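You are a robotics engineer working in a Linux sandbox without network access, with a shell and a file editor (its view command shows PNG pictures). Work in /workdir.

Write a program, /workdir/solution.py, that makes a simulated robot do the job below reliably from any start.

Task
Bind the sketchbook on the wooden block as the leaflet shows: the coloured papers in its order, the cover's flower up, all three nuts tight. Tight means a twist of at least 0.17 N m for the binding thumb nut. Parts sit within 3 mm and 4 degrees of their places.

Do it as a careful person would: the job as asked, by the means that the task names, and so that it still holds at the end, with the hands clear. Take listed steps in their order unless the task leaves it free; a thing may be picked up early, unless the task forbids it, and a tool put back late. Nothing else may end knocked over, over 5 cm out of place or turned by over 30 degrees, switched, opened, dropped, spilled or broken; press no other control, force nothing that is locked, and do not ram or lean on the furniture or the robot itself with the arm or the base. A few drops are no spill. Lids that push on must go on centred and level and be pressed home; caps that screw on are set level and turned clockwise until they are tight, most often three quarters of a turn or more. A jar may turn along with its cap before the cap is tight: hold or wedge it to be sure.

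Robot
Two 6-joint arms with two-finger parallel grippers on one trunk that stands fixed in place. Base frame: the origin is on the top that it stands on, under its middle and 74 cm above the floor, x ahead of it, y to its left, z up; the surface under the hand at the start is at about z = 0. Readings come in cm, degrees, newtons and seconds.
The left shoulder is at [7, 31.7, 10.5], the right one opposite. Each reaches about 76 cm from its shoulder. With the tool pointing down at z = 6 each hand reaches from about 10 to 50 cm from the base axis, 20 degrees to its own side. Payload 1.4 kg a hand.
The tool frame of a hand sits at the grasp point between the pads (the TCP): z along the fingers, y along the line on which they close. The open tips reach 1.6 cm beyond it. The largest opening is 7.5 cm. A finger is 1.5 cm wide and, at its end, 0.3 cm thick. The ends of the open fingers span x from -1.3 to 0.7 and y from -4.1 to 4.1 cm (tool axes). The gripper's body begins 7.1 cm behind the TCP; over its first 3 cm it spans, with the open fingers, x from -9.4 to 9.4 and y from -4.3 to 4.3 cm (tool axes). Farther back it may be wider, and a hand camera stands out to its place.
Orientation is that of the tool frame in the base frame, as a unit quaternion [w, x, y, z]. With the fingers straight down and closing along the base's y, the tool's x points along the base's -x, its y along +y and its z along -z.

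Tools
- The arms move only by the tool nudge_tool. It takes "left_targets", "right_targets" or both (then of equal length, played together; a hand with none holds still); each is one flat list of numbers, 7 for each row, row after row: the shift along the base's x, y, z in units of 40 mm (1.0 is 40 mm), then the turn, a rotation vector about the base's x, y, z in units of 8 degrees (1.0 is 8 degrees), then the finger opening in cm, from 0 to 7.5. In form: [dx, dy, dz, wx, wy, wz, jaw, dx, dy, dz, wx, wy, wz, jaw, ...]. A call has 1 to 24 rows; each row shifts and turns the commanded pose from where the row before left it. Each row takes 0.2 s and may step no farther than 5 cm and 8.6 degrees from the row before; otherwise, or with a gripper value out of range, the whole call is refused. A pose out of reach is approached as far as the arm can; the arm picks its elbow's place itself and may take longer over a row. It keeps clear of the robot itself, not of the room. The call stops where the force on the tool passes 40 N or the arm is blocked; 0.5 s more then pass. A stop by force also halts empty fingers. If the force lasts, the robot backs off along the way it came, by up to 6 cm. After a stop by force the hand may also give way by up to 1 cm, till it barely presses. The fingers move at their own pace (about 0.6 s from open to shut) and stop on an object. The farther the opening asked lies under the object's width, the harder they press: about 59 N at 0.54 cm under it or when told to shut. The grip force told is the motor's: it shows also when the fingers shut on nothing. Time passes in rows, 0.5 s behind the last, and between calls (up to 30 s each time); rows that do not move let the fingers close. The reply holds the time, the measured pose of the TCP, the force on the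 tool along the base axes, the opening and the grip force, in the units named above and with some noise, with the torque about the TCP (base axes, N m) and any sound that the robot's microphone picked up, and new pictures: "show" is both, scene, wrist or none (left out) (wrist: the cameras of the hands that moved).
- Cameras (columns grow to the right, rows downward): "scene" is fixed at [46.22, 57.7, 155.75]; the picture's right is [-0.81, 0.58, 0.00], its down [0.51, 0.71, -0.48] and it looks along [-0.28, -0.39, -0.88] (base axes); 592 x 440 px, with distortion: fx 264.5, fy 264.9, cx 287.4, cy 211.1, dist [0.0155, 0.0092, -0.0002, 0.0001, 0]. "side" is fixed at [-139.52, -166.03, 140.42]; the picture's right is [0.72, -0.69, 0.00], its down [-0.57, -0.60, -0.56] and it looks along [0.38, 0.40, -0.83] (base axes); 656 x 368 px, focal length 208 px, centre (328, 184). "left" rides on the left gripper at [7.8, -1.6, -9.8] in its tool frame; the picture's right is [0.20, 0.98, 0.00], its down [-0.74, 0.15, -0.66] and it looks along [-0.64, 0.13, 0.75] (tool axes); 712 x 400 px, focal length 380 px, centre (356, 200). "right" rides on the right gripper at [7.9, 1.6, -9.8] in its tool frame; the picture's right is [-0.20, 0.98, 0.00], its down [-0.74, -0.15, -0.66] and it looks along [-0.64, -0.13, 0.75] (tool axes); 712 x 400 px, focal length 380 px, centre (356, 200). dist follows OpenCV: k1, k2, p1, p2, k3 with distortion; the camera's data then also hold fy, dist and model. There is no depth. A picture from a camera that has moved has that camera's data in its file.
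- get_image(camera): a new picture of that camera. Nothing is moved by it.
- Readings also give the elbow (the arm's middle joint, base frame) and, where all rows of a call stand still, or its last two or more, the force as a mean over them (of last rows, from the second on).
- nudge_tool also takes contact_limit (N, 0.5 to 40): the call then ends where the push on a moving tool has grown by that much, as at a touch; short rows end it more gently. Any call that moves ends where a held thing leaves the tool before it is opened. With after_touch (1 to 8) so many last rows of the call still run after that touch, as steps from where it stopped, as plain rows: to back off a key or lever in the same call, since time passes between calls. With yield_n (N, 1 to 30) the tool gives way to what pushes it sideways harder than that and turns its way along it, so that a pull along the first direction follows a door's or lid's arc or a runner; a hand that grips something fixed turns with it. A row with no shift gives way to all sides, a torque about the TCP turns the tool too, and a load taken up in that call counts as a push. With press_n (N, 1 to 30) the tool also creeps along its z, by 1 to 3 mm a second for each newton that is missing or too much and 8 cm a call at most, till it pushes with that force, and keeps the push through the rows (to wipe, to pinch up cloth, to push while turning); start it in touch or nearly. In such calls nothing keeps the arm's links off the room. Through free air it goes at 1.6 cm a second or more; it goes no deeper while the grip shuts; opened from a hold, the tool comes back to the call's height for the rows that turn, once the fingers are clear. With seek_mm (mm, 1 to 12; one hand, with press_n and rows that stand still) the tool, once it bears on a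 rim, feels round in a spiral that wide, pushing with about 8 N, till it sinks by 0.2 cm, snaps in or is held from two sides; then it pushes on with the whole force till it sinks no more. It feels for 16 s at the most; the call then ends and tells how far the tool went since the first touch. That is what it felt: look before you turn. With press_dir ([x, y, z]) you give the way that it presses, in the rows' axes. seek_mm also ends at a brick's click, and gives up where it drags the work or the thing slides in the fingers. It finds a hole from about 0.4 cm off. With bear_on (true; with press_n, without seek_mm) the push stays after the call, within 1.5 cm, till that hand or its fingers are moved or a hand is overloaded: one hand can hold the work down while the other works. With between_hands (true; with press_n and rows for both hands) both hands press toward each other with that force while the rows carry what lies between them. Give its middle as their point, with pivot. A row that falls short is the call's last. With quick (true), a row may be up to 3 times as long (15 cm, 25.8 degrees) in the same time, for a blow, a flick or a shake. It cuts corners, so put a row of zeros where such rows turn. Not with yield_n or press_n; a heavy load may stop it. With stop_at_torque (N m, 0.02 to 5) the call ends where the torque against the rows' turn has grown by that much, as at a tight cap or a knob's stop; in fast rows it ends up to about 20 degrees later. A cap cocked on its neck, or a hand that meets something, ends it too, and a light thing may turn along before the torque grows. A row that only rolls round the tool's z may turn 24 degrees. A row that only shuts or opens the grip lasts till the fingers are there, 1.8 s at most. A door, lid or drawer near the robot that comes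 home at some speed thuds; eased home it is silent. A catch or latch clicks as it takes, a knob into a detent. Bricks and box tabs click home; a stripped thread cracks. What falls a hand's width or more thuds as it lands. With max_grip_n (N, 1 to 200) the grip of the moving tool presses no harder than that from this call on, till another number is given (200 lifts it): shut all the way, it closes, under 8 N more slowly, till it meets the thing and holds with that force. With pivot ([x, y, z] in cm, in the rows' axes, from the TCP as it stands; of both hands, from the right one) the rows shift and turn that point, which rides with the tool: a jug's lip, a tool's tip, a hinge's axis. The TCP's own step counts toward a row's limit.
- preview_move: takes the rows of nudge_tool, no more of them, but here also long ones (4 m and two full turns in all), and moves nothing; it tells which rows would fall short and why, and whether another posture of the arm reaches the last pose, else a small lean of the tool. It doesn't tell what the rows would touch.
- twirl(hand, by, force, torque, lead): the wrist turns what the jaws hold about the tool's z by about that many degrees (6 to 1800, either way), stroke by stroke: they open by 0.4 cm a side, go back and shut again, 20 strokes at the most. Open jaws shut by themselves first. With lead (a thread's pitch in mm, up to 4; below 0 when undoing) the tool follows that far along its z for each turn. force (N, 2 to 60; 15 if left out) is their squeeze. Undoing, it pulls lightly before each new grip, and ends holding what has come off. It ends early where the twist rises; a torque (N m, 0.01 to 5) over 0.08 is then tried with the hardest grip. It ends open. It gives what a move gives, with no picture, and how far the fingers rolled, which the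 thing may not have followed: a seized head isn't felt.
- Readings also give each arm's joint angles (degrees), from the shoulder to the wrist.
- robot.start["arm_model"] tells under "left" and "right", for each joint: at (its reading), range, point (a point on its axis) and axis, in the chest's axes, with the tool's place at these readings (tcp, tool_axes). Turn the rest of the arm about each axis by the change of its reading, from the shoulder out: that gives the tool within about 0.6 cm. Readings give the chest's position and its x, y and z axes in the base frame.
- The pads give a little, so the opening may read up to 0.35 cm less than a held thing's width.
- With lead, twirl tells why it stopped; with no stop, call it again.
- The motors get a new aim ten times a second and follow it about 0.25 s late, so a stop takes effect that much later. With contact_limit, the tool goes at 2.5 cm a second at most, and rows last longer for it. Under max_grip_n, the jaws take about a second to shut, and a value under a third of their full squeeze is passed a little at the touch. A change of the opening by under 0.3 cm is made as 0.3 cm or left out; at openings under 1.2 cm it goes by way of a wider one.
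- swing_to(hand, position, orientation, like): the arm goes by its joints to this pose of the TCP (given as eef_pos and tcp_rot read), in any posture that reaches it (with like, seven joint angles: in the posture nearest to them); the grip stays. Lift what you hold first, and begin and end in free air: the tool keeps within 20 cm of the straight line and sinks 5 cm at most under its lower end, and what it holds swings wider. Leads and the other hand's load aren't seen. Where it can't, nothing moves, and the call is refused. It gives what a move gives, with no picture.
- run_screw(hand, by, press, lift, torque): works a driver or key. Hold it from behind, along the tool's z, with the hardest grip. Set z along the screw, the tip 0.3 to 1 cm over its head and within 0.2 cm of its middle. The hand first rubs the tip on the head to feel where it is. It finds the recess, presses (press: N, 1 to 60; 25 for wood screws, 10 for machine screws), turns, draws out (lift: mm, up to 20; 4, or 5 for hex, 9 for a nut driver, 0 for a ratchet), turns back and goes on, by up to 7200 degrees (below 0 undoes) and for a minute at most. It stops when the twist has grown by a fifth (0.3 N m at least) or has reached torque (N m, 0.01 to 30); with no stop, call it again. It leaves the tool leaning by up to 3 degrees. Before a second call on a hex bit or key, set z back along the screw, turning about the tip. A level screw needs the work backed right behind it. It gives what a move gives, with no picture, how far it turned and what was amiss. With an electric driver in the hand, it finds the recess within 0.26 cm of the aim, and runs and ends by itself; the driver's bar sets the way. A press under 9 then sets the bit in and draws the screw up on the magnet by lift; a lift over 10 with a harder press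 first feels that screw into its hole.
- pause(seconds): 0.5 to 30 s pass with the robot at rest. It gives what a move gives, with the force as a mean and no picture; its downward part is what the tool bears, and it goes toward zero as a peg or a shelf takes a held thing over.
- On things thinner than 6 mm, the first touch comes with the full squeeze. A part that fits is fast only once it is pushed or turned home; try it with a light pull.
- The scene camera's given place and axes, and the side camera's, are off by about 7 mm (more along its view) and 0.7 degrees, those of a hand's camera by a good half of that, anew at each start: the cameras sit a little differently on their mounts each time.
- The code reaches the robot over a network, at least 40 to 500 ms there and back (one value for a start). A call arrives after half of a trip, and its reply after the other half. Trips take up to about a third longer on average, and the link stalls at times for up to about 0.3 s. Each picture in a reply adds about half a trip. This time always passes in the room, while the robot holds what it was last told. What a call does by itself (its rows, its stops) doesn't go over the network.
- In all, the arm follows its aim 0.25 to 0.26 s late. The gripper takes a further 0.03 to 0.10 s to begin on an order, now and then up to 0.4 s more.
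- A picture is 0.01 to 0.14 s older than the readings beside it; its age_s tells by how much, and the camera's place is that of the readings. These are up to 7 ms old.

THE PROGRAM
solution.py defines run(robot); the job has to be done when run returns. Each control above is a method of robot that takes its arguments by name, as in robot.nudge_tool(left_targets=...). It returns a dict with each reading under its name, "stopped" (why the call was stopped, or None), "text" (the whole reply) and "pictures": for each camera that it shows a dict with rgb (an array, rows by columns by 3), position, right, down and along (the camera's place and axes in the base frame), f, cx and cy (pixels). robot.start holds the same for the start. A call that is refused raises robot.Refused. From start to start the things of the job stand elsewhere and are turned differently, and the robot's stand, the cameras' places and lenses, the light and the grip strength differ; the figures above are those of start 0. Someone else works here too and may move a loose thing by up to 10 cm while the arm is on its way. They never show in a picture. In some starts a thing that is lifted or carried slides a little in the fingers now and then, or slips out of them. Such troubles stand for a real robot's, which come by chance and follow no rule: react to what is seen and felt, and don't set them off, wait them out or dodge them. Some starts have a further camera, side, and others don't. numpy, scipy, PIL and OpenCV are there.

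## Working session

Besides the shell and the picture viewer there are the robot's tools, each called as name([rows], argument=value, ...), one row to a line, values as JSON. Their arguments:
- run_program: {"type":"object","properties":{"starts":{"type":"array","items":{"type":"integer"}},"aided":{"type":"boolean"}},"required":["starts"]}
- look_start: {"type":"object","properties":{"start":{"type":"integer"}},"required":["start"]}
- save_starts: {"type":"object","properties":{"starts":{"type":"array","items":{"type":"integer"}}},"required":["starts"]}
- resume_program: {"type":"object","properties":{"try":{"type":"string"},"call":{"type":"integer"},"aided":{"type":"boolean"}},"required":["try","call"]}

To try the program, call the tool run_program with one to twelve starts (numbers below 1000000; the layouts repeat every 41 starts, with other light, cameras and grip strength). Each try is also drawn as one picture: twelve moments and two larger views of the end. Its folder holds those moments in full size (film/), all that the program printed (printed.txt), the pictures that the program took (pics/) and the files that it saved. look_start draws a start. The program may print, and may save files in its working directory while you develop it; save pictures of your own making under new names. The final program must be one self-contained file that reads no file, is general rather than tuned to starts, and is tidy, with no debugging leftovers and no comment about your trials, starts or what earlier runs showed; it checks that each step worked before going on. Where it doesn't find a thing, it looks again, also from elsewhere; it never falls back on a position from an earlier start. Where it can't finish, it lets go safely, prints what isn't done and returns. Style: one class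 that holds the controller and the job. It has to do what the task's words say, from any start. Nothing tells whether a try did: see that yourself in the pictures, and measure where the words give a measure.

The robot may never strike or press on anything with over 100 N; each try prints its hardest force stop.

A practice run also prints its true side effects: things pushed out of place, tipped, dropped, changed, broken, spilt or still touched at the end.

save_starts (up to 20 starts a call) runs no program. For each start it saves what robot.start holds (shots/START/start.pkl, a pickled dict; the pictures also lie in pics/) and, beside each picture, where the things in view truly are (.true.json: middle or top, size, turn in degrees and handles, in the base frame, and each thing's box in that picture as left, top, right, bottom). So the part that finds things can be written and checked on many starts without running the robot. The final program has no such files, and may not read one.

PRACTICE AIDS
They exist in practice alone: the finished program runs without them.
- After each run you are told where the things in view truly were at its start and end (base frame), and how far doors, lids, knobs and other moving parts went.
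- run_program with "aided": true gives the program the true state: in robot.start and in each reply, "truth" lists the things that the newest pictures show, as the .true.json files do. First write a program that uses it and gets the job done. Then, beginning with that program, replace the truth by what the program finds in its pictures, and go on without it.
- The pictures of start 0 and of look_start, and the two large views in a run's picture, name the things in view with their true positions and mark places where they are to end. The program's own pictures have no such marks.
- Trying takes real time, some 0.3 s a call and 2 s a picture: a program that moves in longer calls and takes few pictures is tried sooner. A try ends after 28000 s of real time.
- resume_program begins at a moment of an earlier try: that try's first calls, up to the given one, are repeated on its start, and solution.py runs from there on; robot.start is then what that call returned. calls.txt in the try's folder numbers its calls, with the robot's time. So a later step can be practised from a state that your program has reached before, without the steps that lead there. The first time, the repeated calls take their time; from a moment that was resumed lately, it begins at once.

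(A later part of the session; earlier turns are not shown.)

```bash
cd /workdir; cat src/b_vision.py
```

```text
def supple(joints):
    """Which postures are far from those in which two of the joints line up."""
    in_plane = np.nan_to_num(joints) * [0, 1, 1, 1, 1, 1]
    return (link_frames(in_plane)[..., 4, 0, 3] > 9) & (np.abs(in_plane[..., 4]) < 60)


# Shapes are lists of primitives: (kind, pose, size).

def box(centre, size):
    return "box", shift(*centre), np.array(size) / 2


def rod(centre, radius, height):
    return "rod", shift(*centre), np.array([radius, radius, height / 2])


def ring(centre, radius):
    return "ring", shift(*centre), np.array([radius, radius, 0])


def stroke(start, end):
    return "stroke", shift(*start), np.array(end) - start


def placed(pose, shape):
    return [(kind, pose @ own, size) for kind, own, size in shape]


def outline(shape, eye, step):
    """Points on the edges that face the eye, and the edges' directions there."""
    points, directions = [], []
    for kind, pose, size in shape:
        local = (eye - pose[:3, 3]) @ pose[:3, :3]
        lines, circles = [], []
        if kind == "stroke":
            lines.append((size / 2, size / 2))
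        elif kind == "box":
            for axis in np.flatnonzero(size > 0.3):
                for a, b in ((1, 1), (1, -1), (-1, 1), (-1, -1)):
                    side = np.roll([0, a, b], axis)
                    if (side * local > size).any():
                        lines.append((side * size, np.eye(3)[axis] * size))
        else:
            circles.append((size[2], 0, np.pi))
        if kind == "rod":
            facing = np.arctan2(local[1], local[0])
            half = np.arccos(min(1, size[0] / (norm(local[:2]) + 1e-9)))
            if half > 0:
                circles.append((-size[2], facing, half))
                lines += [(size * [np.cos(a), np.sin(a), 0], size * [0, 0, 1])
                          for a in (facing - half, facing + half)]
        for middle, half in lines:
            count = int(np.clip(2 * norm(half) / step, 1, 60 / step))
            t = (np.arange(count)[:, None] + 0.5) / count * 2 - 1
            points.append(carry(pose, middle + t * half))
            directions.append(np.tile(pose[:3, :3] @ half / norm(half), (count, 1)))
        for height, middle, half in circles:
            count = int(max(2 * half * size[0] / step, 4 * half, 1))
            a = middle + ((np.arange(count) + 0.5) / count * 2 - 1) * half
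            points.append(carry(pose, np.c_[size[0] * np.cos(a), size[0] * np.sin(a), height + 0 * a]))
            directions.append(np.c_[-np.sin(a), np.cos(a), 0 * a] @ pose[:3, :3].T)
    return np.vstack(points), np.vstack(directions)


def solids(shape):
    """The boxes and rods of a shape as stacks of inverse poses and half sizes."""
    kept = [(inverse(pose), size) for kind, pose, size in shape if kind in ("box", "rod")]
    return np.array([k[0] for k in kept]).reshape(-1, 4, 4), np.array([k[1] for k in kept]).reshape(-1, 1, 3)


def hidden(shape, eye, points):
    """Which points lie behind the shape's boxes and rods."""
    slim = [(kind, pose, size * [0.7, 0.7, 1] if kind == "rod" else size) for kind, pose, size in shape]
    into, half = solids(slim)
    start = carry(into, eye[None])
    ray = carry(into, points) - start + 1e-9
    half = half - np.minimum(0.1, 0.25 * half)
    near, far = (-half - start) / ray, (half - start) / ray
    enter, leave = np.minimum(near, far).max(-1), np.maximum(near, far).min(-1)
    return ((enter < leave) & (enter < 1) & (leave > 0)).any(0)


def distances(shape, points):
    """Signed distance of each point from the nearest of the shape's boxes and rods."""
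    into, half = solids(shape)
    over = np.abs(carry(into, points)) - half
    return (norm(np.maximum(over, 0), axis=-1) + np.minimum(over.max(-1), 0)).min(0, initial=99)


# Fitting shapes to the edges in pictures. A view holds a picture and its camera's pose.

INDEPENDENT_EDGES = 40  # neighbouring edge points share their errors, so a fit counts as this many at most


def pixels(view, local):
    return local[..., :2] / np.maximum(local[..., 2:], 0.5) * view.focal + view.centre


def project(view, points):
    return pixels(view, carry(inverse(view.camera), points))


def on_level(view, spots, height):
    """Where the rays through these pixels meet a level plane."""
    flat = (np.asarray(spots, float) - view.centre) / view.focal
    rays = np.concatenate([flat, np.ones(flat.shape[:-1] + (1,))], -1) @ view.camera[:3, :3].T
    return view.camera[:3, 3] + rays * ((height - view.camera[2, 3]) / rays[..., 2:])


def lookup(image, spots, border=cv2.BORDER_REPLICATE):
    flat = spots.reshape(-1, spots.shape[-2], 2).astype(np.float32)
    values = cv2.remap(image, flat, None, cv2.INTER_LINEAR, borderMode=border)
    return values.reshape(spots.shape[:-1] + image.shape[2:])


def in_sight(view, points):
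    """Which points are in the picture and not behind a hand."""
    spots = np.round(project(view, points)).astype(int)
    height, width = view.free.shape
    return view.free[spots[..., 1].clip(0, height - 1), spots[..., 0].clip(0, width - 1)] > 0


def seen_edges(view, shape, pose, others, step, framed=True):
    eye = view.camera[:3, 3]
    points, directions = outline(shape, carry(inverse(pose), eye), step)
    world = carry(pose, points)
    keep = in_sight(view, world) if framed else np.ones(len(points), bool)
    keep[keep] = ~hidden(placed(pose, shape) + others, eye, world[keep])
    return points[keep], directions[keep]


def edge_geometry(view, pose, points, directions, pivot):
    """Pixels and normals of model edges, and how they shift with a small motion about the pivot."""
    into = inverse(view.camera) @ pose
    local = carry(into, points)
    spots = pixels(view, local)
    along = pixels(view, local + 0.01 * directions @ into[:3, :3].T) - spots
    normals = along[:, ::-1] * [-1, 1] / (norm(along, axis=1)[:, None] + 1e-12)
    depth = np.maximum(local[:, 2:], 0.5)
    slope = np.c_[normals, -(normals * local[:, :2] / depth).sum(1)] * view.focal / depth @ into[:3, :3]
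    return spots, normals, np.c_[slope, np.cross(points - pivot, slope)]


def nearby_edges(view, spots, normals, reach):
    """Offsets and weights of the three strongest edges along each normal."""
    across, along = np.arange(-reach - 2, reach + 2.1, 0.5), np.arange(-2, 2.1, 1)
    grid = (spots[:, None, None] + along[:, None, None] * (normals[:, ::-1] * [1, -1])[:, None, None]
            + across[:, None] * normals[:, None, None])
    profile = lookup(view.image, grid).mean(1)
    rise = profile[:, 3:] - profile[:, :-3]
    slope = norm(rise, axis=2)
    contrast = norm(rise / (profile[:, 3:] + profile[:, :-3] + 50) * 2, axis=2)[:, 1:-1]
    before, here, after = slope[:, :-2], slope[:, 1:-1], slope[:, 2:]
    peaks = np.where((here >= before) & (here > after), contrast, 0)
    offsets = across[1:-4] + 0.75 + 0.25 * (before - after) / np.minimum(before - 2 * here + after, -1e-6)
    best = np.argsort(-peaks, 1)[:, :3]
    weights = np.clip((np.take_along_axis(peaks, best, 1) - 0.03) / 0.1, 0, 1)
    return np.take_along_axis(offsets, best, 1), weights


def edge_distances(view, known=np.nan):
    """For eight directions, each pixel's distance from an edge that runs that way and is not a known one."""
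    if view.distances is None:
        smooth = cv2.GaussianBlur(view.image, (0, 0), 0.8)
        dx, dy = cv2.Sobel(smooth, -1, 1, 0) / 8, cv2.Sobel(smooth, -1, 0, 1) / 8
        grain = np.percentile(np.hypot(dx, dy).max(2), 25)
        dx, dy = (slope / np.maximum(smooth + 25, 130 * grain) for slope in (dx, dy))
        angle = np.arctan2(2 * (dx * dy).sum(2), (dx * dx - dy * dy).sum(2)) / 2 + np.pi / 2
        edges = cv2.Canny((dx * 2000).astype(np.int16), (dy * 2000).astype(np.int16), 35, 60, L2gradient=True)
        edges = (edges > 0) & (view.free > 0) & ~(np.abs(np.sin(angle - known)) < 0.25)
        view.distances = np.array([
            cv2.distanceTransform(np.uint8(~(edges & (np.abs(np.sin(angle - k * np.pi / 8)) < 0.3))), cv2.DIST_L2, 3)
            for k in range(8)]).clip(0, 60).astype(np.uint8)
    return view.distances


def unexplained(view, shape):
    """A copy of the view whose edges leave out those of the shape."""
    spots, normals, _ = edge_geometry(view, np.eye(4), *seen_edges(view, shape, np.eye(4), [], 0.25), 0)
    known = np.full(view.free.shape, np.nan, np.float32)
    for (column, row), (x, y) in zip(np.round(spots), normals):
        cv2.circle(known, (int(column), int(row)), 3, float(np.arctan2(x, -y)), -1)
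    copy = SimpleNamespace(**{**vars(view), "distances": None})
    edge_distances(copy, known)
    return copy


def edge_score(view, poses, points, directions, width):
    """For each pose, how well the model's points fall on edges that run their way."""
    into = (inverse(view.camera) @ poses).astype(np.float32)
    spots = pixels(view, carry(into, points.astype(np.float32)))
    along = pixels(view, carry(into, (points + 0.1 * directions).astype(np.float32))) - spots
    way = np.round(np.arctan2(along[..., 1], along[..., 0]) * 8 / np.pi).astype(int) % 8
    column = np.round(spots[..., 0]).clip(0, view.free.shape[1] - 1).astype(int)
    row = np.round(spots[..., 1]).clip(0, view.free.shape[0] - 1).astype(int)
    near = np.maximum(0, 1 - edge_distances(view)[way, row, column] / width)
    return ((near - 0.3) * (view.free[row, column] > 0)).sum(-1)


def about(pivot, x):
    return shift(*pivot) @ motion(x) @ shift(*-pivot)


def search_pose(views, shape, pose, covariance, others, pivot, step, count):
    """The best of many poses drawn round the expected one, narrowed down in rounds."""
    random = np.random.default_rng(0)
    models, slopes = [], []
    for view in views:
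        points, directions = seen_edges(view, shape, pose, others, step, framed=False)
        spots, _, slope = edge_geometry(view, pose, points, directions, pivot)
        leeway = 2 * np.sqrt(((slope @ covariance) * slope).sum(1))[:, None]
        near = np.flatnonzero((np.abs(spots - view.centre) < view.centre + np.minimum(leeway, 120)).all(1))
        near = random.permutation(near)[:300]
        models.append((view, points[near], directions[near]))
        slopes.append(slope[near])
    slopes = np.vstack(slopes)
    if len(slopes) < 8:
        return pose
    tries = random.multivariate_normal(np.zeros(6), covariance, count)
    for width in (16, 11, 8, 6, 4):
        score = np.concatenate([sum(edge_score(view, pose @ about(pivot, part), points, directions, width)
                                    for view, points, directions in models)
                                for part in np.array_split(tries, len(tries) // 1000 + 1)])
        best = tries[np.argsort(-score)[:count // 200 + 8]]
        jitter = inverse(inverse(covariance) + slopes.T @ slopes / len(slopes) / (0.17 * width) ** 2)
        tries = np.repeat(best, 40, 0) + random.multivariate_normal(np.zeros(6), jitter, 40 * len(best))
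        tries[::40] = best
    return pose @ about(pivot, best[0])


def fit_pose(views, shape, expected, doubt, others=(), pivot=(0, 0, 0), step=0.4, tries=0,
             reaches=(6, 4, 3, 2)):
    """Fits a shape's pose to the edges in the views.

    doubt is the spread or covariance of the expected pose, in the shape's axes and about the pivot.
    Gives the pose, its information matrix, and the number and share of edge points that matched.
    """
    covariance = np.diag(doubt ** 2) if doubt.ndim == 1 else doubt
    pivot, others, prior = np.array(pivot, float), list(others), inverse(covariance)
    pose = search_pose(views, shape, expected, covariance, others, pivot, step, tries) if tries else expected
    for reach in reaches:
        matches = []
        for view in views:
            points, directions = seen_edges(view, shape, pose, others, step)
            if len(points):
                spots, normals, _ = edge_geometry(view, pose, points, directions, pivot)
                offsets, weights = nearby_edges(view, spots, normals, reach)
                matches.append((view, points, directions, spots, normals, offsets, weights))
        if not matches:
            return SimpleNamespace(pose=pose, information=np.zeros((6, 6)), matched=0, share=0)
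        for round_ in range(6):
            scale = max(0.5, reach / (1.5 + 0.7 * round_))
            information, pull, trust = np.zeros((6, 6)), np.zeros(6), []
            for view, points, directions, spots, normals, offsets, weights in matches:
                now, _, slope = edge_geometry(view, pose, points, directions, pivot)
                misses = offsets - ((now - spots) * normals).sum(1)[:, None]
                votes = weights * np.exp(-0.5 * (misses / scale) ** 2)
                votes /= votes.sum(1)[:, None] + 0.1
                information += slope.T @ (slope * votes.sum(1)[:, None]) / scale ** 2
                pull += slope.T @ (votes * misses).sum(1) / scale ** 2
                trust.append(votes.sum(1))
            moved = gap(np.eye(4), shift(*-pivot) @ inverse(expected) @ pose @ shift(*pivot))
            worth = 1 / (1 + sum(part.sum() for part in trust) / INDEPENDENT_EDGES)
            pose = pose @ about(pivot, np.linalg.solve(worth * information + prior, worth * pull - prior @ moved))
    good = np.concatenate(trust) > 0.5
    return SimpleNamespace(pose=pose, information=information, matched=good.sum(), share=good.mean())
```

```bash
cd /workdir; cat src/c_world.py
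```

```text
# The hands, in their tool frames.

FINGER_EDGES = np.array([[[0.60, 0.25, 1.50], [0.58, 0.64, -0.60]], [[0.60, 0.69, -1.12], [0.60, 1.78, -3.72]],
                         [[-0.65, -0.04, 1.39], [-4.65, 0.19, -3.02]], [[0.46, 0.01, 1.57], [0.51, 0.20, 1.61]]])
FINGER_SECTIONS = np.array([[1.6, -0.65, 0.62, 0.25], [-0.8, -2.6, 0.62, 0.68], [-4.8, -6.4, 0.7, 2.3],
                            [-6.5, -9.0, 1.1, 2.5]])  # z, x from, x to, thickness
FINGERTIP = 1.6
WIDEST = 7.5


def finger_edges(opening):
    return [stroke(*((edge + [0, opening / 2, 0]) * [1, side, 1])) for side in (-1, 1) for edge in FINGER_EDGES]


def hand_hulls(opening):
    """Convex pieces that together cover the hand in its own camera."""
    hulls = [np.array([(x, y, z) for x in (-3, 1.1) for y in (-4.6, 4.6) for z in (-6.3, -8)])]
    for side in (-1, 1):
        for pair in zip(FINGER_SECTIONS, FINGER_SECTIONS[1:]):
            hulls.append(np.array([(x, side * (opening / 2 + y), z)
                                   for z, back, front, thick in pair for x in (back, front) for y in (0, thick)]))
    return hulls


def hand_balls(hand, opening):
    """Balls (centre, radius) that stand for the hand in clearance checks."""
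    balls = [(*MOUNT[hand][:3, 3] * t + [0, 0, -10.6 + 9.79 * t], radius)
             for t, radius in ((0.3, 1), (0.5, 1), (0.7, 1), (1, 2))]
    balls += [(x, y, -8.7, 1.7) for x in (-7.8, -5.4, -3, -0.6) for y in (-2.8, 0, 2.8)]
    balls += [(-4.41, 0, -12, 3.2), (-4.41, 0, -16, 4)]
    for z in (1.45, 0.7, 0, -0.8, -1.7, -2.7, -3.8, -5, -6.2):
        back, front, thick = (np.interp(-z, -FINGER_SECTIONS[:, 0], FINGER_SECTIONS[:, k]) for k in (1, 2, 3))
        for x in np.linspace(back + thick / 2, front - thick / 2, int((front - back) / 1.5) + 2):
            balls += [(x, side * (opening + thick) / 2, z, thick / 2) for side in (-1, 1)]
    return np.array(balls)


def shape_balls(shape):
    balls = []
    for kind, pose, size in shape:
        if kind in ("box", "rod"):
            grid = np.meshgrid(*[np.linspace(-half, half, int(half) + 1) if half >= 1 else [0] for half in size])
            balls += [(*point, max(size.min(), 0.3)) for point in carry(pose, np.stack(grid, -1).reshape(-1, 3))]
    return np.array(balls)


# Balls (link, centre, radius) that stand for the arm, and the camera mast between the arms in the base frame.
FOOT_BALLS = [(0, (0, 0, z), 6.2) for z in (-8.5, -5, -1.5)]
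UPPER_BALLS = [(1, (0, 0, z), 4.3) for z in np.linspace(0, 26.4, 9)]
ARM_BALLS = (FOOT_BALLS + UPPER_BALLS + [(2, (-4, 0, 2), 7)] + [(2, (-6, 0, z), 4) for z in (8, 12, 16, 20)]
             + [(3, (0, 0, z), 3.8) for z in (0, 4)] + [(3, (-7.3, 0, 7.4), 4.2)])
MAST = [box((0, 0, 50), (5, 5, 100)), box((0, 0, 3), (13, 13, 6))]


# The binding kit. Holes and posts lie along y. A part's origin is its middle; the bar's is on top of its plate.

BOARD_TOP, BLOCK_TOP = 0.9, 5.9
PITCH = 5.2
POSTS = (0, -PITCH, PITCH)
HOLE_RADIUS = 0.35
GROOVE_X = 2.7
BAR_THICK, POST_TOP = 0.4, 4.7
SHEET_WIDTH, SHEET_LENGTH, SHEET_HOLES = 11.8, 14.8, 4.8
STRIP_THICK = 0.5
NUTS = ("nut 1", "nut 2", "nut 3")
NUT_RADIUS, NUT_HEIGHT = 1.2, 1.2
RACK_Y, RACK_X = 25.5, (-7.2, -3.2, 0.8, 4.8)
STRIP_REST = shift(-15.5, -27, 2.15)
SLOTS = {"blue paper": (0, -1), "back cover": (1, -1), "brown paper": (2, -1), "yellow paper": (3, -1),
         "front cover": (0, 1), "green paper": (1, 1), "white paper": (2, 1), "pink paper": (3, 1)}
ORDER = ("back cover", "white paper", "yellow paper", "pink paper", "blue paper", "green paper", "brown paper",
         "front cover")


def thickness(sheet):
    return 0.3 if "cover" in sheet else 0.5


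STACK_TOP = BLOCK_TOP + sum(map(thickness, ORDER))


def slot_pose(place, side):
    """A sheet upright in the rack, holes down."""
    return axes((0, 0, -1), (0, -side, 0), (-side, 0, 0),
                (RACK_X[place], side * RACK_Y, BOARD_TOP + SHEET_WIDTH / 2))


def sheet_shape(thick):
    return [box((0, 0, 0), (SHEET_WIDTH, SHEET_LENGTH, thick))]


def holes(x, thick):
    return [ring((x, y, thick / 2), HOLE_RADIUS) for y in POSTS]


def board_shape():
    shape = [box((-6, 0, BOARD_TOP / 2), (30, 80, BOARD_TOP))]
    for side in (-1, 1):
        shape += [box((-4.85, side * 6.8, 1.4), (0.6, 2.8, 1)), box((0, side * 9.5, 1.4), (3.2, 0.9, 1)),
                  box((-15.5, -27 + side * 2.75, 1.4), (5, 1, 1))]
        faces = sorted(RACK_X[place] + a * (thickness(name) / 2 + 0.1)
                       for name, (place, rack) in SLOTS.items() if rack == side for a in (-1, 1))
        ends = np.reshape([faces[0] - 1.25, *faces, faces[-1] + 1.25], (-1, 2))
        shape += [box(((a + b) / 2, side * RACK_Y + y, 2.4), (b - a, 1.5, 3)) for a, b in ends for y in (-2.7, 2.7)]
    return shape


GROOVE_CORNERS = [np.array([GROOVE_X + a * 0.88, b * 7.08, BLOCK_TOP]) for a, b in ((1, 1), (1, -1), (-1, -1), (-1, 1))]
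BLOCK = [box((0, 0, 3.4), (9, 18, 5))] + [stroke(GROOVE_CORNERS[k - 1], GROOVE_CORNERS[k]) for k in range(4)]
TIPS = [ring((0, y, POST_TOP), 0.22) for y in POSTS]
BAR = [box((0, 0, -0.16), (1.58, 13.92, 0.32))] + [rod((0, y, 2.275), 0.3, 4.55) for y in POSTS] + TIPS
STRIP = [box((0, 0, 0), (2.2, SHEET_LENGTH, STRIP_THICK))] + holes(0, STRIP_THICK)
NUT = [rod((0, 0, 0.14), NUT_RADIUS, 0.72), ring((0, 0, NUT_HEIGHT / 2), 0.32)]
NUT_FROM_AFAR = [rod((0, 0, 0.16), 1.15, 0.88), ring((0, 0, NUT_HEIGHT / 2), 0.3)]
SEAT = shift(GROOVE_X, 0, BLOCK_TOP - 0.02)
FINISHED = [box((GROOVE_X - SHEET_HOLES, 0, 8), (SHEET_WIDTH + 2, SHEET_LENGTH + 2, 4.5))] + placed(SEAT, BAR)

# Where loose parts may lie.

def floor_spots(step):
    """A grid of places on the board and on the table round it."""
    x, y = (part.ravel() for part in np.meshgrid(np.arange(-32, 13, step), np.arange(-45, 48, step)))
    return np.c_[x, y, BOARD_TOP * ((np.abs(x + 6) < 15) & (np.abs(y) < 40))]


def resting_ways(name):
    """Pairs of the poses in which a part can rest and the places at which it can do so."""
    if name == "bar":
        return [([turn(z=yaw) @ shift(0, 0, BAR_THICK) for yaw in range(0, 180, 6)], floor_spots(0.7)),
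                ([turn(z=yaw) @ shift(-2, 0, 0.8) @ turn(y=96) for yaw in range(0, 360, 6)], floor_spots(0.7))]
    if name == "strip":
        return [([np.eye(4)], STRIP_REST[None, :3, 3]),
                ([turn(z=yaw) @ shift(0, 0, STRIP_THICK / 2) for yaw in range(0, 180, 6)], floor_spots(0.7))]
    cover = np.array([(x, y, STACK_TOP) for x in np.arange(-8, 2, 0.25) for y in np.arange(-7.5, 7.5, 0.25)])
    ways = [([shift(0, 0, NUT_HEIGHT / 2)], np.vstack([floor_spots(0.25), cover]))]
    for yaw, out, half in ((0, 15, 40), (90, 40, 15), (180, 15, 40), (270, 40, 15)):
        x, y = (part.ravel() for part in np.meshgrid(out + np.arange(0.5, 1.3, 0.25), np.arange(-half, half, 0.25)))
        ways.append(([turn(z=yaw) @ shift(0, 0, height) @ turn(y=tilt) for height, tilt in ((0.85, 27), (1.1, 53))],
                     carry(shift(-6, 0, 0) @ turn(z=yaw), np.c_[x, y, 0 * x])))
    return ways


# The table, the cloth beside the board, the walls to the left and behind, and the leaflet's stand.
KEEP_OUT = [box((0, 0, -10), (300, 300, 20)), box((6, -62, 4), (44, 40, 8)), box((0, 56.5, 40), (200, 20, 100)),
            box((36, 0, 40), (20, 200, 100))] + placed(shift(10.5, 0, 0) @ turn(y=19), [box((5, 0, 14), (10, 46, 30))])


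# Postures and grasps.

SURVEY = {LEFT: ([20, 0, 82, 85, -40, -90], [45, 0, 82, 85, -40, -90], [70, 0, 82, 85, -40, -90],
                 [100, 20, 70, 85, -50, -85], [90, -20, 110, 80, -35, -65], [80, -5, 80, 85, -20, -65],
                 [-5, 0, 82, 85, -40, -90], [-30, 10, 70, 80, -20, -95], [-30, -20, 102, 80, 0, -30],
                 [-20, -20, 102, 85, 40, 90], [15, 10, 72, 85, 40, 90], [30, -20, 102, 75, 0, 30]),
          RIGHT: ([60, 25, 50, 85, 40, 90], [45, 15, 67, 85, 40, 90], [60, 20, 62, 70, 0, 0],
                  [70, 20, 62, 85, -40, -90], [76, 38, 74, 2, -50, 105])}
PARKED = {LEFT: [60, -15, 92, 75, 0, 0], RIGHT: [25, -25, 120, 15, 0, 90]}
APPROACH = 5.5
SHEET_OPENING = 2.6
ALONG_SHEET = axes((0, 1, 0), (0, 0, 1), (1, 0, 0))
LEFT_GRASP = shift(-4.3, 5.8, 0) @ turn(z=-35) @ ALONG_SHEET
RIGHT_GRASP = shift(-5.2, -5.5, 0) @ turn(z=22) @ ALONG_SHEET
SHEET_VIEW = shift(-7, -5, 10) @ turn(z=45) @ ALONG_SHEET
HANDOVER = shift(5, -22, 27) @ turn(z=12) @ turn(y=10) @ turn(x=-5)
WATCH = shift(1, 0, 38) @ turn(z=232) @ turn(x=172) @ turn(y=-15)


def pinch(height, lean, yaw=0, along=0):
    """A grasp from above with the fingertips at this height in the part, leaning about their closing line."""
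    return shift(0, along, height) @ turn(z=yaw) @ DOWN @ turn(y=-lean) @ shift(0, 0, -FINGERTIP)


NUT_GRASP = pinch(-0.3, 14)
NUT_START, STROKE_START, STROKE_END = 40, 80, -60
NUT_OPENING = 3.4
SPARE_PLACES = [(x, y) for x in (-17, -14) for y in range(-9, 25, 3)]

# Per loose part: jaw opening, width and force of the grip, half its width and the depth of its underside, the turns
# that leave it the same, how far it may lean when put down, and (cost, grasp) for fitting it and for only moving it.
LOOSE = {
    "bar": SimpleNamespace(
        opening=2.6, width=0.6, force=200, half=0.8, under=BAR_THICK, turns=(0, 180), leans=(0, -6, 6, -12, 12),
        fitting=[(abs(yaw) / 40 + abs(lean - 5) / 20, pinch(1.8, lean, yaw))
                 for yaw in range(-60, 61, 20) for lean in range(-15, 36, 10)],
        moving=[(abs(lean) / 40 + back, pinch(0.9, lean) @ shift(0, 0, -back))
                for lean in range(-60, 61, 5) for back in (0, 0.15, 0.3)]),
    "strip": SimpleNamespace(
        opening=3.8, width=2.2, force=200, half=1.1, under=STRIP_THICK / 2, turns=(0, 180), leans=(0,), moving=[],
        fitting=[(abs(lean - 10) / 20 + 9 * (height + 0.15), pinch(height, lean, -90 * side, -1.3 * side))
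                 for side in (-1, 1) for lean in (-10, 0, 10, 20) for height in (-0.15, -0.05)]),
    "nut": SimpleNamespace(
        opening=4.0, width=2.4, force=25, half=NUT_RADIUS, under=NUT_HEIGHT / 2, turns=range(-180, 180, 10),
        leans=(0, -10, 10, -20, 20, -30, 30),
        fitting=[(abs(lean - 14) / 8, pinch(-0.3, lean)) for lean in (0, 7, 14, 21)],
        moving=[(abs(lean) / 20 + 3 * back + abs(side) / 5, turn(x=side) @ pinch(-0.3, lean) @ shift(0, 0, -back))
                for lean in range(-60, 61, 10) for back in (0, 0.25, 0.5) for side in range(-20, 21, 10)])}
LOOSE.update({name: LOOSE["nut"] for name in NUTS})
```

```bash
cd /workdir; cat src/d_control.py
```

```text
class Binder:
    """Drives both arms by sight and does the job."""

    class Failed(Exception):
        """A step could not be done."""

    class Short(Failed):
        """An arm could not follow its rows."""

    def __init__(self, robot):
        self.robot = robot
        self.state = robot.start
        self.opening = {hand: WIDEST for hand in FOOT}
        # Per arm: its foot in the work frame, joint offsets, joint give per N m, and its camera's mount.
        self.prior = {hand: np.r_[np.add(FOOT[hand], (-38, -36, 0)), np.zeros(9), 0, 0.03, 0.03, 0.7, 0.6, 0.6,
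                                  np.zeros(6)] for hand in FOOT}
        self.doubt = {hand: np.r_[5, 5, 0.7, np.array([1.2, 1.2, 3]) * DEG, 0.01, 1.5, 1.5, 4, 3, 3,
                                  0.01, 0.15, 0.15, 0.6, 0.6, 0.8, 0.25, 0.25, 0.5, [0.3 * DEG] * 3] for hand in FOOT}
        self.model = {hand: self.prior[hand].copy() for hand in FOOT}
        self.covariance = {hand: np.diag(self.doubt[hand] ** 2) for hand in FOOT}
        self.trim = {hand: np.eye(4) for hand in FOOT}
        self.sightings = {hand: [] for hand in FOOT}
        self.mounts = {hand: [] for hand in FOOT}
        self.shapes = {"board": board_shape(), "block": BLOCK, "bar": BAR, "strip": STRIP}
        self.shapes.update({name: NUT for name in NUTS})
        self.poses = {"board": np.eye(4), "block": np.eye(4), "strip": STRIP_REST}
        for name, slot in SLOTS.items():
            self.shapes[name] = sheet_shape(thickness(name))
            self.poses[name] = slot_pose(*slot)
        self.held = {}
        self.held_width = {}
        self.last_seen = {}
        self.threaded = []
        self.random = np.random.default_rng(0)

    # Where the arms are.

    def reading(self, hand):
        """The TCP's pose as the motors tell it, from the arm's foot."""
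        w, x, y, z = self.state[hand + "_tcp_rot"]
        return motion(np.r_[np.subtract(self.state[hand + "_eef_pos"], FOOT[hand]),
                            Rotation.from_quat([x, y, z, w]).as_rotvec()])

    @staticmethod
    def picture_pose(picture):
        return axes(picture["right"], picture["down"], picture["along"], picture["position"])

    def joints(self, hand):
        return joints_for(self.reading(hand))

    @staticmethod
    def true_links(model, joints):
        return motion(model[:6]) @ link_frames(joints + model[6:12] + model[12:18] * gravity_torques(joints))

    def true_camera(self, hand, model, joints):
        return self.true_links(model, joints)[..., 6, :, :] @ MOUNT[hand] @ motion(model[18:])

    def tool(self, hand):
        """The TCP's true pose in the work frame."""
        return self.trim[hand] @ self.true_links(self.model[hand], self.joints(hand))[6]

    def solve(self, hand, pose):
        """The joint readings at which the TCP truly has this pose, or each of these poses."""
        model = self.model[hand]
        joints = true = joints_for(inverse(self.trim[hand] @ motion(model[:6])) @ np.asarray(pose))
        for _ in range(2):
            joints = true - model[6:12] - model[12:18] * gravity_torques(np.nan_to_num(joints))
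        return joints

    def calibrate(self, hand):
        """Refits the arm's model to all its sightings of the board and of its own fingers."""
        joints, cameras, weights = (np.array(part) for part in zip(*self.sightings[hand]))

        def misses(model):
            errors = (weights @ gap(self.true_camera(hand, model, joints), cameras)[..., None])[..., 0]
            errors /= (1 + (errors ** 2).sum(1, keepdims=True) / 20) ** 0.25
            return np.concatenate([errors.ravel(), (model - self.prior[hand]) / self.doubt[hand]]
                                  + [weight @ (model[18:] - mount) for mount, weight in self.mounts[hand]])

        result = least_squares(misses, self.model[hand], x_scale=self.doubt[hand], max_nfev=8)
        self.model[hand] = result.x
        self.covariance[hand] = inverse(result.jac.T @ result.jac)

    # What is where.

    def pose_of(self, name):
        for hand, (held, in_hand) in self.held.items():
            if held == name:
                return self.tool(hand) @ in_hand
        return self.poses[name]

    def scene(self, without=()):
        names = list(self.poses) + [name for name, _ in self.held.values()]
        return [part for name in dict.fromkeys(names) if name not in without
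                for part in placed(self.pose_of(name), self.shapes[name])]

    def balls(self, hand, joints, opening, load):
        """Centres and radii of the balls that cover an arm, its hand and a load, for rows of joint angles."""
        links = self.trim[hand] @ self.true_links(self.model[hand], joints)
        on_hand = hand_balls(hand, opening)
        if load:
            on_hand = np.vstack([on_hand, shape_balls(placed(load[1], self.shapes[load[0]]))])
        centres = [carry(links[:, link], [place]) for link, place, _ in ARM_BALLS]
        return (np.concatenate(centres + [carry(links[:, 6], on_hand[:, :3])], 1),
                np.r_[[radius for _, _, radius in ARM_BALLS], on_hand[:, 3]])

    def clearance(self, hand, joints, opening=None, load=None, without=(), extra=()):
        """For rows of joint angles, the least distance of the arm from the things, the other arm and itself."""
        other = RIGHT if hand == LEFT else LEFT
        centres, radii = self.balls(hand, joints, self.opening[hand] if opening is None else opening, load)
        things = self.scene(tuple(without) + ((load[0],) if load else ())) + KEEP_OUT + list(extra)
        things += placed(motion(self.model[hand][:6]) @ shift(*-np.array(FOOT[hand])), MAST)
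        theirs, their_radii = self.balls(other, self.joints(other)[None], self.opening[other], None)
        points = centres.reshape(-1, 3)
        apart = np.minimum(distances(things, points), (cdist(points, theirs[0]) - their_radii).min(1))
        apart = (apart.reshape(len(joints), -1) - radii)[:, len(FOOT_BALLS):]
        inner, outer = slice(len(FOOT_BALLS + UPPER_BALLS)), slice(len(ARM_BALLS), None)
        own = norm(centres[:, outer, None] - centres[:, None, inner], axis=-1) - radii[outer, None] - radii[inner]
        return np.minimum(apart.min(1), own.min((1, 2)))

    # Looking.

    def snap(self, hand):
        """A view from a hand's camera, placed by the arm's model."""
        picture = self.robot.get_image(camera=hand)["pictures"][hand]
        read = shift(*-np.array(FOOT[hand])) @ self.picture_pose(picture) @ inverse(MOUNT[hand])
        view = SimpleNamespace(
            hand=hand, joints=joints_for(read), rgb=picture["rgb"], focal=picture["f"], distances=None,
            centre=np.array([picture["cx"], picture["cy"]]) - 0.5, opening=self.state[hand + "_width"],
            image=cv2.GaussianBlur(picture["rgb"].astype(np.float32), (0, 0), 0.6))
        view.camera = self.trim[hand] @ self.true_camera(hand, self.model[hand], view.joints)
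        self.mask_hands(view)
        return view

    def mask_hands(self, view):
        hand, other = view.hand, RIGHT if view.hand == LEFT else LEFT
        covered = np.zeros(view.rgb.shape[:2], np.uint8)
        into = inverse(MOUNT[hand] @ motion(self.model[hand][18:]))
        for hull in hand_hulls(view.opening):
            cv2.fillConvexPoly(covered, cv2.convexHull(np.int32(pixels(view, carry(into, hull)))), 1)
        centres, radii = self.balls(other, self.joints(other)[None], self.opening[other], None)
        for centre, radius in zip(carry(inverse(view.camera), centres[0]), radii):
            if centre[2] > max(radius, 0.5 * norm(centre)):
                size = (radius + 0.5) * view.focal * norm(centre) / centre[2] ** 2
                cv2.circle(covered, tuple(int(k) for k in pixels(view, centre)), int(size), 1, -1)
        covered[[0, -1]] = covered[:, [0, -1]] = 1
        view.free = 1 - cv2.dilate(covered, np.ones((7, 7), np.uint8))
        view.distances = None

    def sight_fingers(self, view):
        """Finds the camera's mount from the outline of the open fingers."""
        mount = MOUNT[view.hand]
        own = SimpleNamespace(**{**vars(view), "camera": mount, "distances": None,
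                                 "free": np.pad(np.ones_like(view.free)[5:-5, 5:-5], 5)})
        fit = fit_pose([own], finger_edges(view.opening), np.eye(4), np.r_[0.4, 0.3, 0.45, [0.3 * DEG] * 3],
                       pivot=mount[:3, 3], step=0.15, tries=3000)
        if fit.share > 0.88:
            to_camera = np.kron(np.eye(2), mount[:3, :3].T)
            weight = self.weight(to_camera @ fit.information @ to_camera.T, spread(0.03, 0.05))
            self.mounts[view.hand].append((gap(np.eye(4), inverse(mount) @ inverse(fit.pose) @ mount), weight))
            self.model[view.hand][18:] = np.median([seen for seen, _ in self.mounts[view.hand]], 0)
            self.mask_hands(view)

    @staticmethod
    def weight(information, floor):
        """Whitening matrix of a fit's pose, with allowance for model errors."""
        covariance = 9 * inverse(information + np.diag(spread(20, 50) ** -2)) + np.diag(floor ** 2)
        return inverse(np.linalg.cholesky(covariance))

    def locate(self, view):
        """Finds the view's camera from the edges of the board and its things, and learns from it."""
        hand, model = view.hand, self.model[view.hand]
        camera = self.true_camera(hand, model, view.joints)
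        nudged = [self.true_camera(hand, model + step, view.joints) for step in np.diag(self.doubt[hand] * 1e-3)]
        slopes = gap(camera, np.array(nudged)).T / (self.doubt[hand] * 1e-3)
        doubt = 1.5 * slopes @ self.covariance[hand] @ slopes.T + np.diag(spread(0.12, 0.25) ** 2)
        carried = [name for name, _ in self.held.values()]
        fixed = self.scene(carried)
        in_front = [part for name in carried for part in placed(self.pose_of(name), self.shapes[name])]
        view.camera = camera
        vague = np.sqrt(np.trace(doubt[:3, :3]) + 900 * np.trace(doubt[3:, 3:]))
        for widen, tries in ((1, 0), (3, 4000))[int(vague > 0.5):] if vague < 1.5 else ((1, 40000),):
            fit = fit_pose([view], fixed, np.eye(4), widen * doubt, in_front, camera[:3, 3], 0.5, tries,
                           (12, 8, 5, 3, 2) if tries else (6, 4, 3, 2))
            view.located = fit.share > (0.6 if vague < 1.5 else 0.72) and fit.matched > 60
            if view.located:
                view.camera = inverse(fit.pose) @ camera
                kept = [seen for seen in self.sightings[hand] if np.abs(seen[0] - view.joints).max() > 3]
                weight = self.weight(fit.information, spread(0.07, 0.15))
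                self.sightings[hand] = kept + [(view.joints, view.camera, weight)]
                self.calibrate(hand)
                break
        self.trim[hand] = view.camera @ inverse(self.true_camera(hand, self.model[hand], view.joints))
        return fit

    def look(self, hand):
        view = self.snap(hand)
        if len(self.mounts[hand]) < 4 and view.opening > WIDEST - 0.2:
            self.sight_fingers(view)
        self.locate(view)
        return view

    def sight(self, views, name, doubt, shape=None, expected=None, tries=0, step=0.25):
        """Fits one thing's pose near where it is expected."""
        fit = partial(fit_pose, views, shape or self.shapes[name], self.pose_of(name) if expected is None else expected,
                      doubt, self.scene([name]), step=step)
        near = fit()
        if not tries:
            return near
        searched = fit(tries=tries)
        return searched if searched.share > near.share + 0.02 else near

    # Moving.

    def play(self, hand, steps, **options):
        """Sends rows of shifts and turns; tells whether all of them ran."""
        for first in range(0, len(steps), 24):
            rows = [np.r_[step[:3] / 4, step[3:] / DEG / 8, self.opening[hand]] for step in steps[first:first + 24]]
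            self.state = self.robot.nudge_tool(**{hand + "_targets": np.concatenate(rows).tolist()}, **options)
            if hand in self.held and self.state[hand + "_width"] < self.held_width[hand] / 2:
                raise self.lose(hand)
            if self.state["stopped"]:
                if not {"contact_limit", "stop_at_torque"} & set(options):
                    raise self.Failed("the %s arm was stopped: %s" % (hand, self.state["stopped"]))
                return False
            if "out of reach" in self.state["text"]:
                raise self.Short("the %s arm fell short" % hand)
        return True

    def step(self, hand, change, pace=1.5, **options):
        """Moves by a shift and a rotation vector, at pace cm a row."""
        count = int(max(norm(change[:3]) / pace, norm(change[3:]) / DEG / min(4 * pace, 7))) + 1
        return self.play(hand, [change / count] * count, **options)

    def way_to(self, hand, pose):
        joints = self.solve(hand, pose)
        if np.isnan(joints).any():
            raise self.Failed("a pose is out of reach")
        return gap(self.reading(hand), link_frames(joints)[6])

    def line(self, hand, pose, pace=1.5, within=0.12, corrections=3, **options):
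        """Goes straight to a pose, then makes up for the sag until it is within so many cm."""
        if not self.step(hand, self.way_to(hand, pose), pace, **options):
            return False
        for _ in range(corrections):
            rest = self.way_to(hand, pose)
            if norm(rest[:3]) < within and norm(rest[3:]) < 3.5 * within * DEG:
                break
            self.step(hand, rest, pace)
        return True

    def route(self, hand, goal, wanted):
        """Corners of a clear path in joint space."""
        start, load, margin = self.joints(hand), self.held.get(hand), wanted
        ends = self.clearance(hand, np.array([start, goal]), load=load) - 0.25

        def clear(a, b):
            count = int(np.abs(b - a).max() / 2.5) + 2
            along = self.random.permutation(np.linspace(a, b, count))
            for joints in np.array_split(along, count // 6 + 1):
                away = np.abs(joints[:, None] - [start, goal]).max(-1)
                if (self.clearance(hand, joints, load=load) < np.minimum(margin, (ends + away / 12).min(1))).any():
                    return False
            return True

        if clear(start, goal):
            return [start, goal]
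        reached = {0: [start], 1: [goal]}
        for attempt in range(300):
            margin = wanted * min(1, 1.5 - attempt / 240)
            middle = start + (goal - start) * self.random.uniform(0, 1) + [0, -10, -5, 0, 0, 0]
            via = np.clip(middle + self.random.normal(0, 8 + attempt / 8, 6), LOWEST + 9, HIGHEST - 9)
            if not supple(via) or self.clearance(hand, via[None], load=load)[0] < margin:
                continue
            sides = [side for side in reached if clear(reached[side][0], via)]
            if len(sides) == 2:
                return [start, via, goal]
            for side in sides:
                for other in reached[1 - side][1:][-3:]:
                    if clear(via, other):
                        return [start, other, via, goal] if side else [start, via, other, goal]
                reached[side].append(via)
        raise self.Failed("no clear way for the %s arm" % hand)

    def swing(self, hand, goal, pace=3.5):
        """Goes round everything to these joint angles; takes a wider way where the arm falls short."""
        self.trim[hand] = np.eye(4)
        for margin in (2.0, 3.5, 5.0):
            corners, steps = self.route(hand, np.array(goal, float), margin), []
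            for a, b in zip(corners, corners[1:]):
                fine = link_frames(np.linspace(a, b, 21))[:, 6]
                moves = gap(fine[:-1], fine[1:])
                count = int(20 * max(norm(moves[:, :3], axis=1).max() / pace,
                                     norm(moves[:, 3:], axis=1).max() / DEG / (2 * pace))) + 1
                tools = link_frames(np.linspace(a, b, count + 1))[:, 6]
                steps += list(gap(tools[:-1], tools[1:]))
            with suppress(self.Short):
                return self.play(hand, steps)
        raise self.Failed("the %s arm did not get to its place" % hand)

    def through(self, hand, poses, pace=1.5, **options):
        """Goes through these poses in one go, starting from the first, where the hand is taken to be."""
        joints = self.solve(hand, poses)
        if np.isnan(joints).any():
            raise self.Failed("a pose is out of reach")
        readings, steps = link_frames(joints)[:, 6], []
        for change in gap(readings[:-1], readings[1:]):
            count = int(max(norm(change[:3]) / pace, norm(change[3:]) / DEG / 8.3)) + 1
            steps += [change / count] * count
        return self.play(hand, steps, **options)

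    def back_off(self, hand, by, pace=1.5):
        self.step(hand, np.r_[-by * self.tool(hand)[:3, 2], 0, 0, 0], pace)

    def lift(self, hand, by, pace=0.8, **options):
        return self.step(hand, np.array([0, 0, by, 0, 0, 0.0]), pace, **options)

    def travel(self, hand, pose, pace=3.5, within=0.3):
        """Goes round everything to this pose."""
        self.trim[hand] = np.eye(4)
        goal = self.solve(hand, pose)
        if joint_room(goal) < 0:
            raise self.Failed("a pose is out of reach")
        self.swing(hand, goal, pace)
        rest = self.way_to(hand, pose)
        if norm(rest[:3]) > within or norm(rest[3:]) > 3.5 * within * DEG:
            self.line(hand, pose, within=within)

    def jaws(self, hand, opening, **options):
        """Sets the opening and gives the one that was reached."""
        self.opening[hand] = opening
        self.play(hand, [np.zeros(6)] * 2, **options)
        return self.state[hand + "_width"]
```

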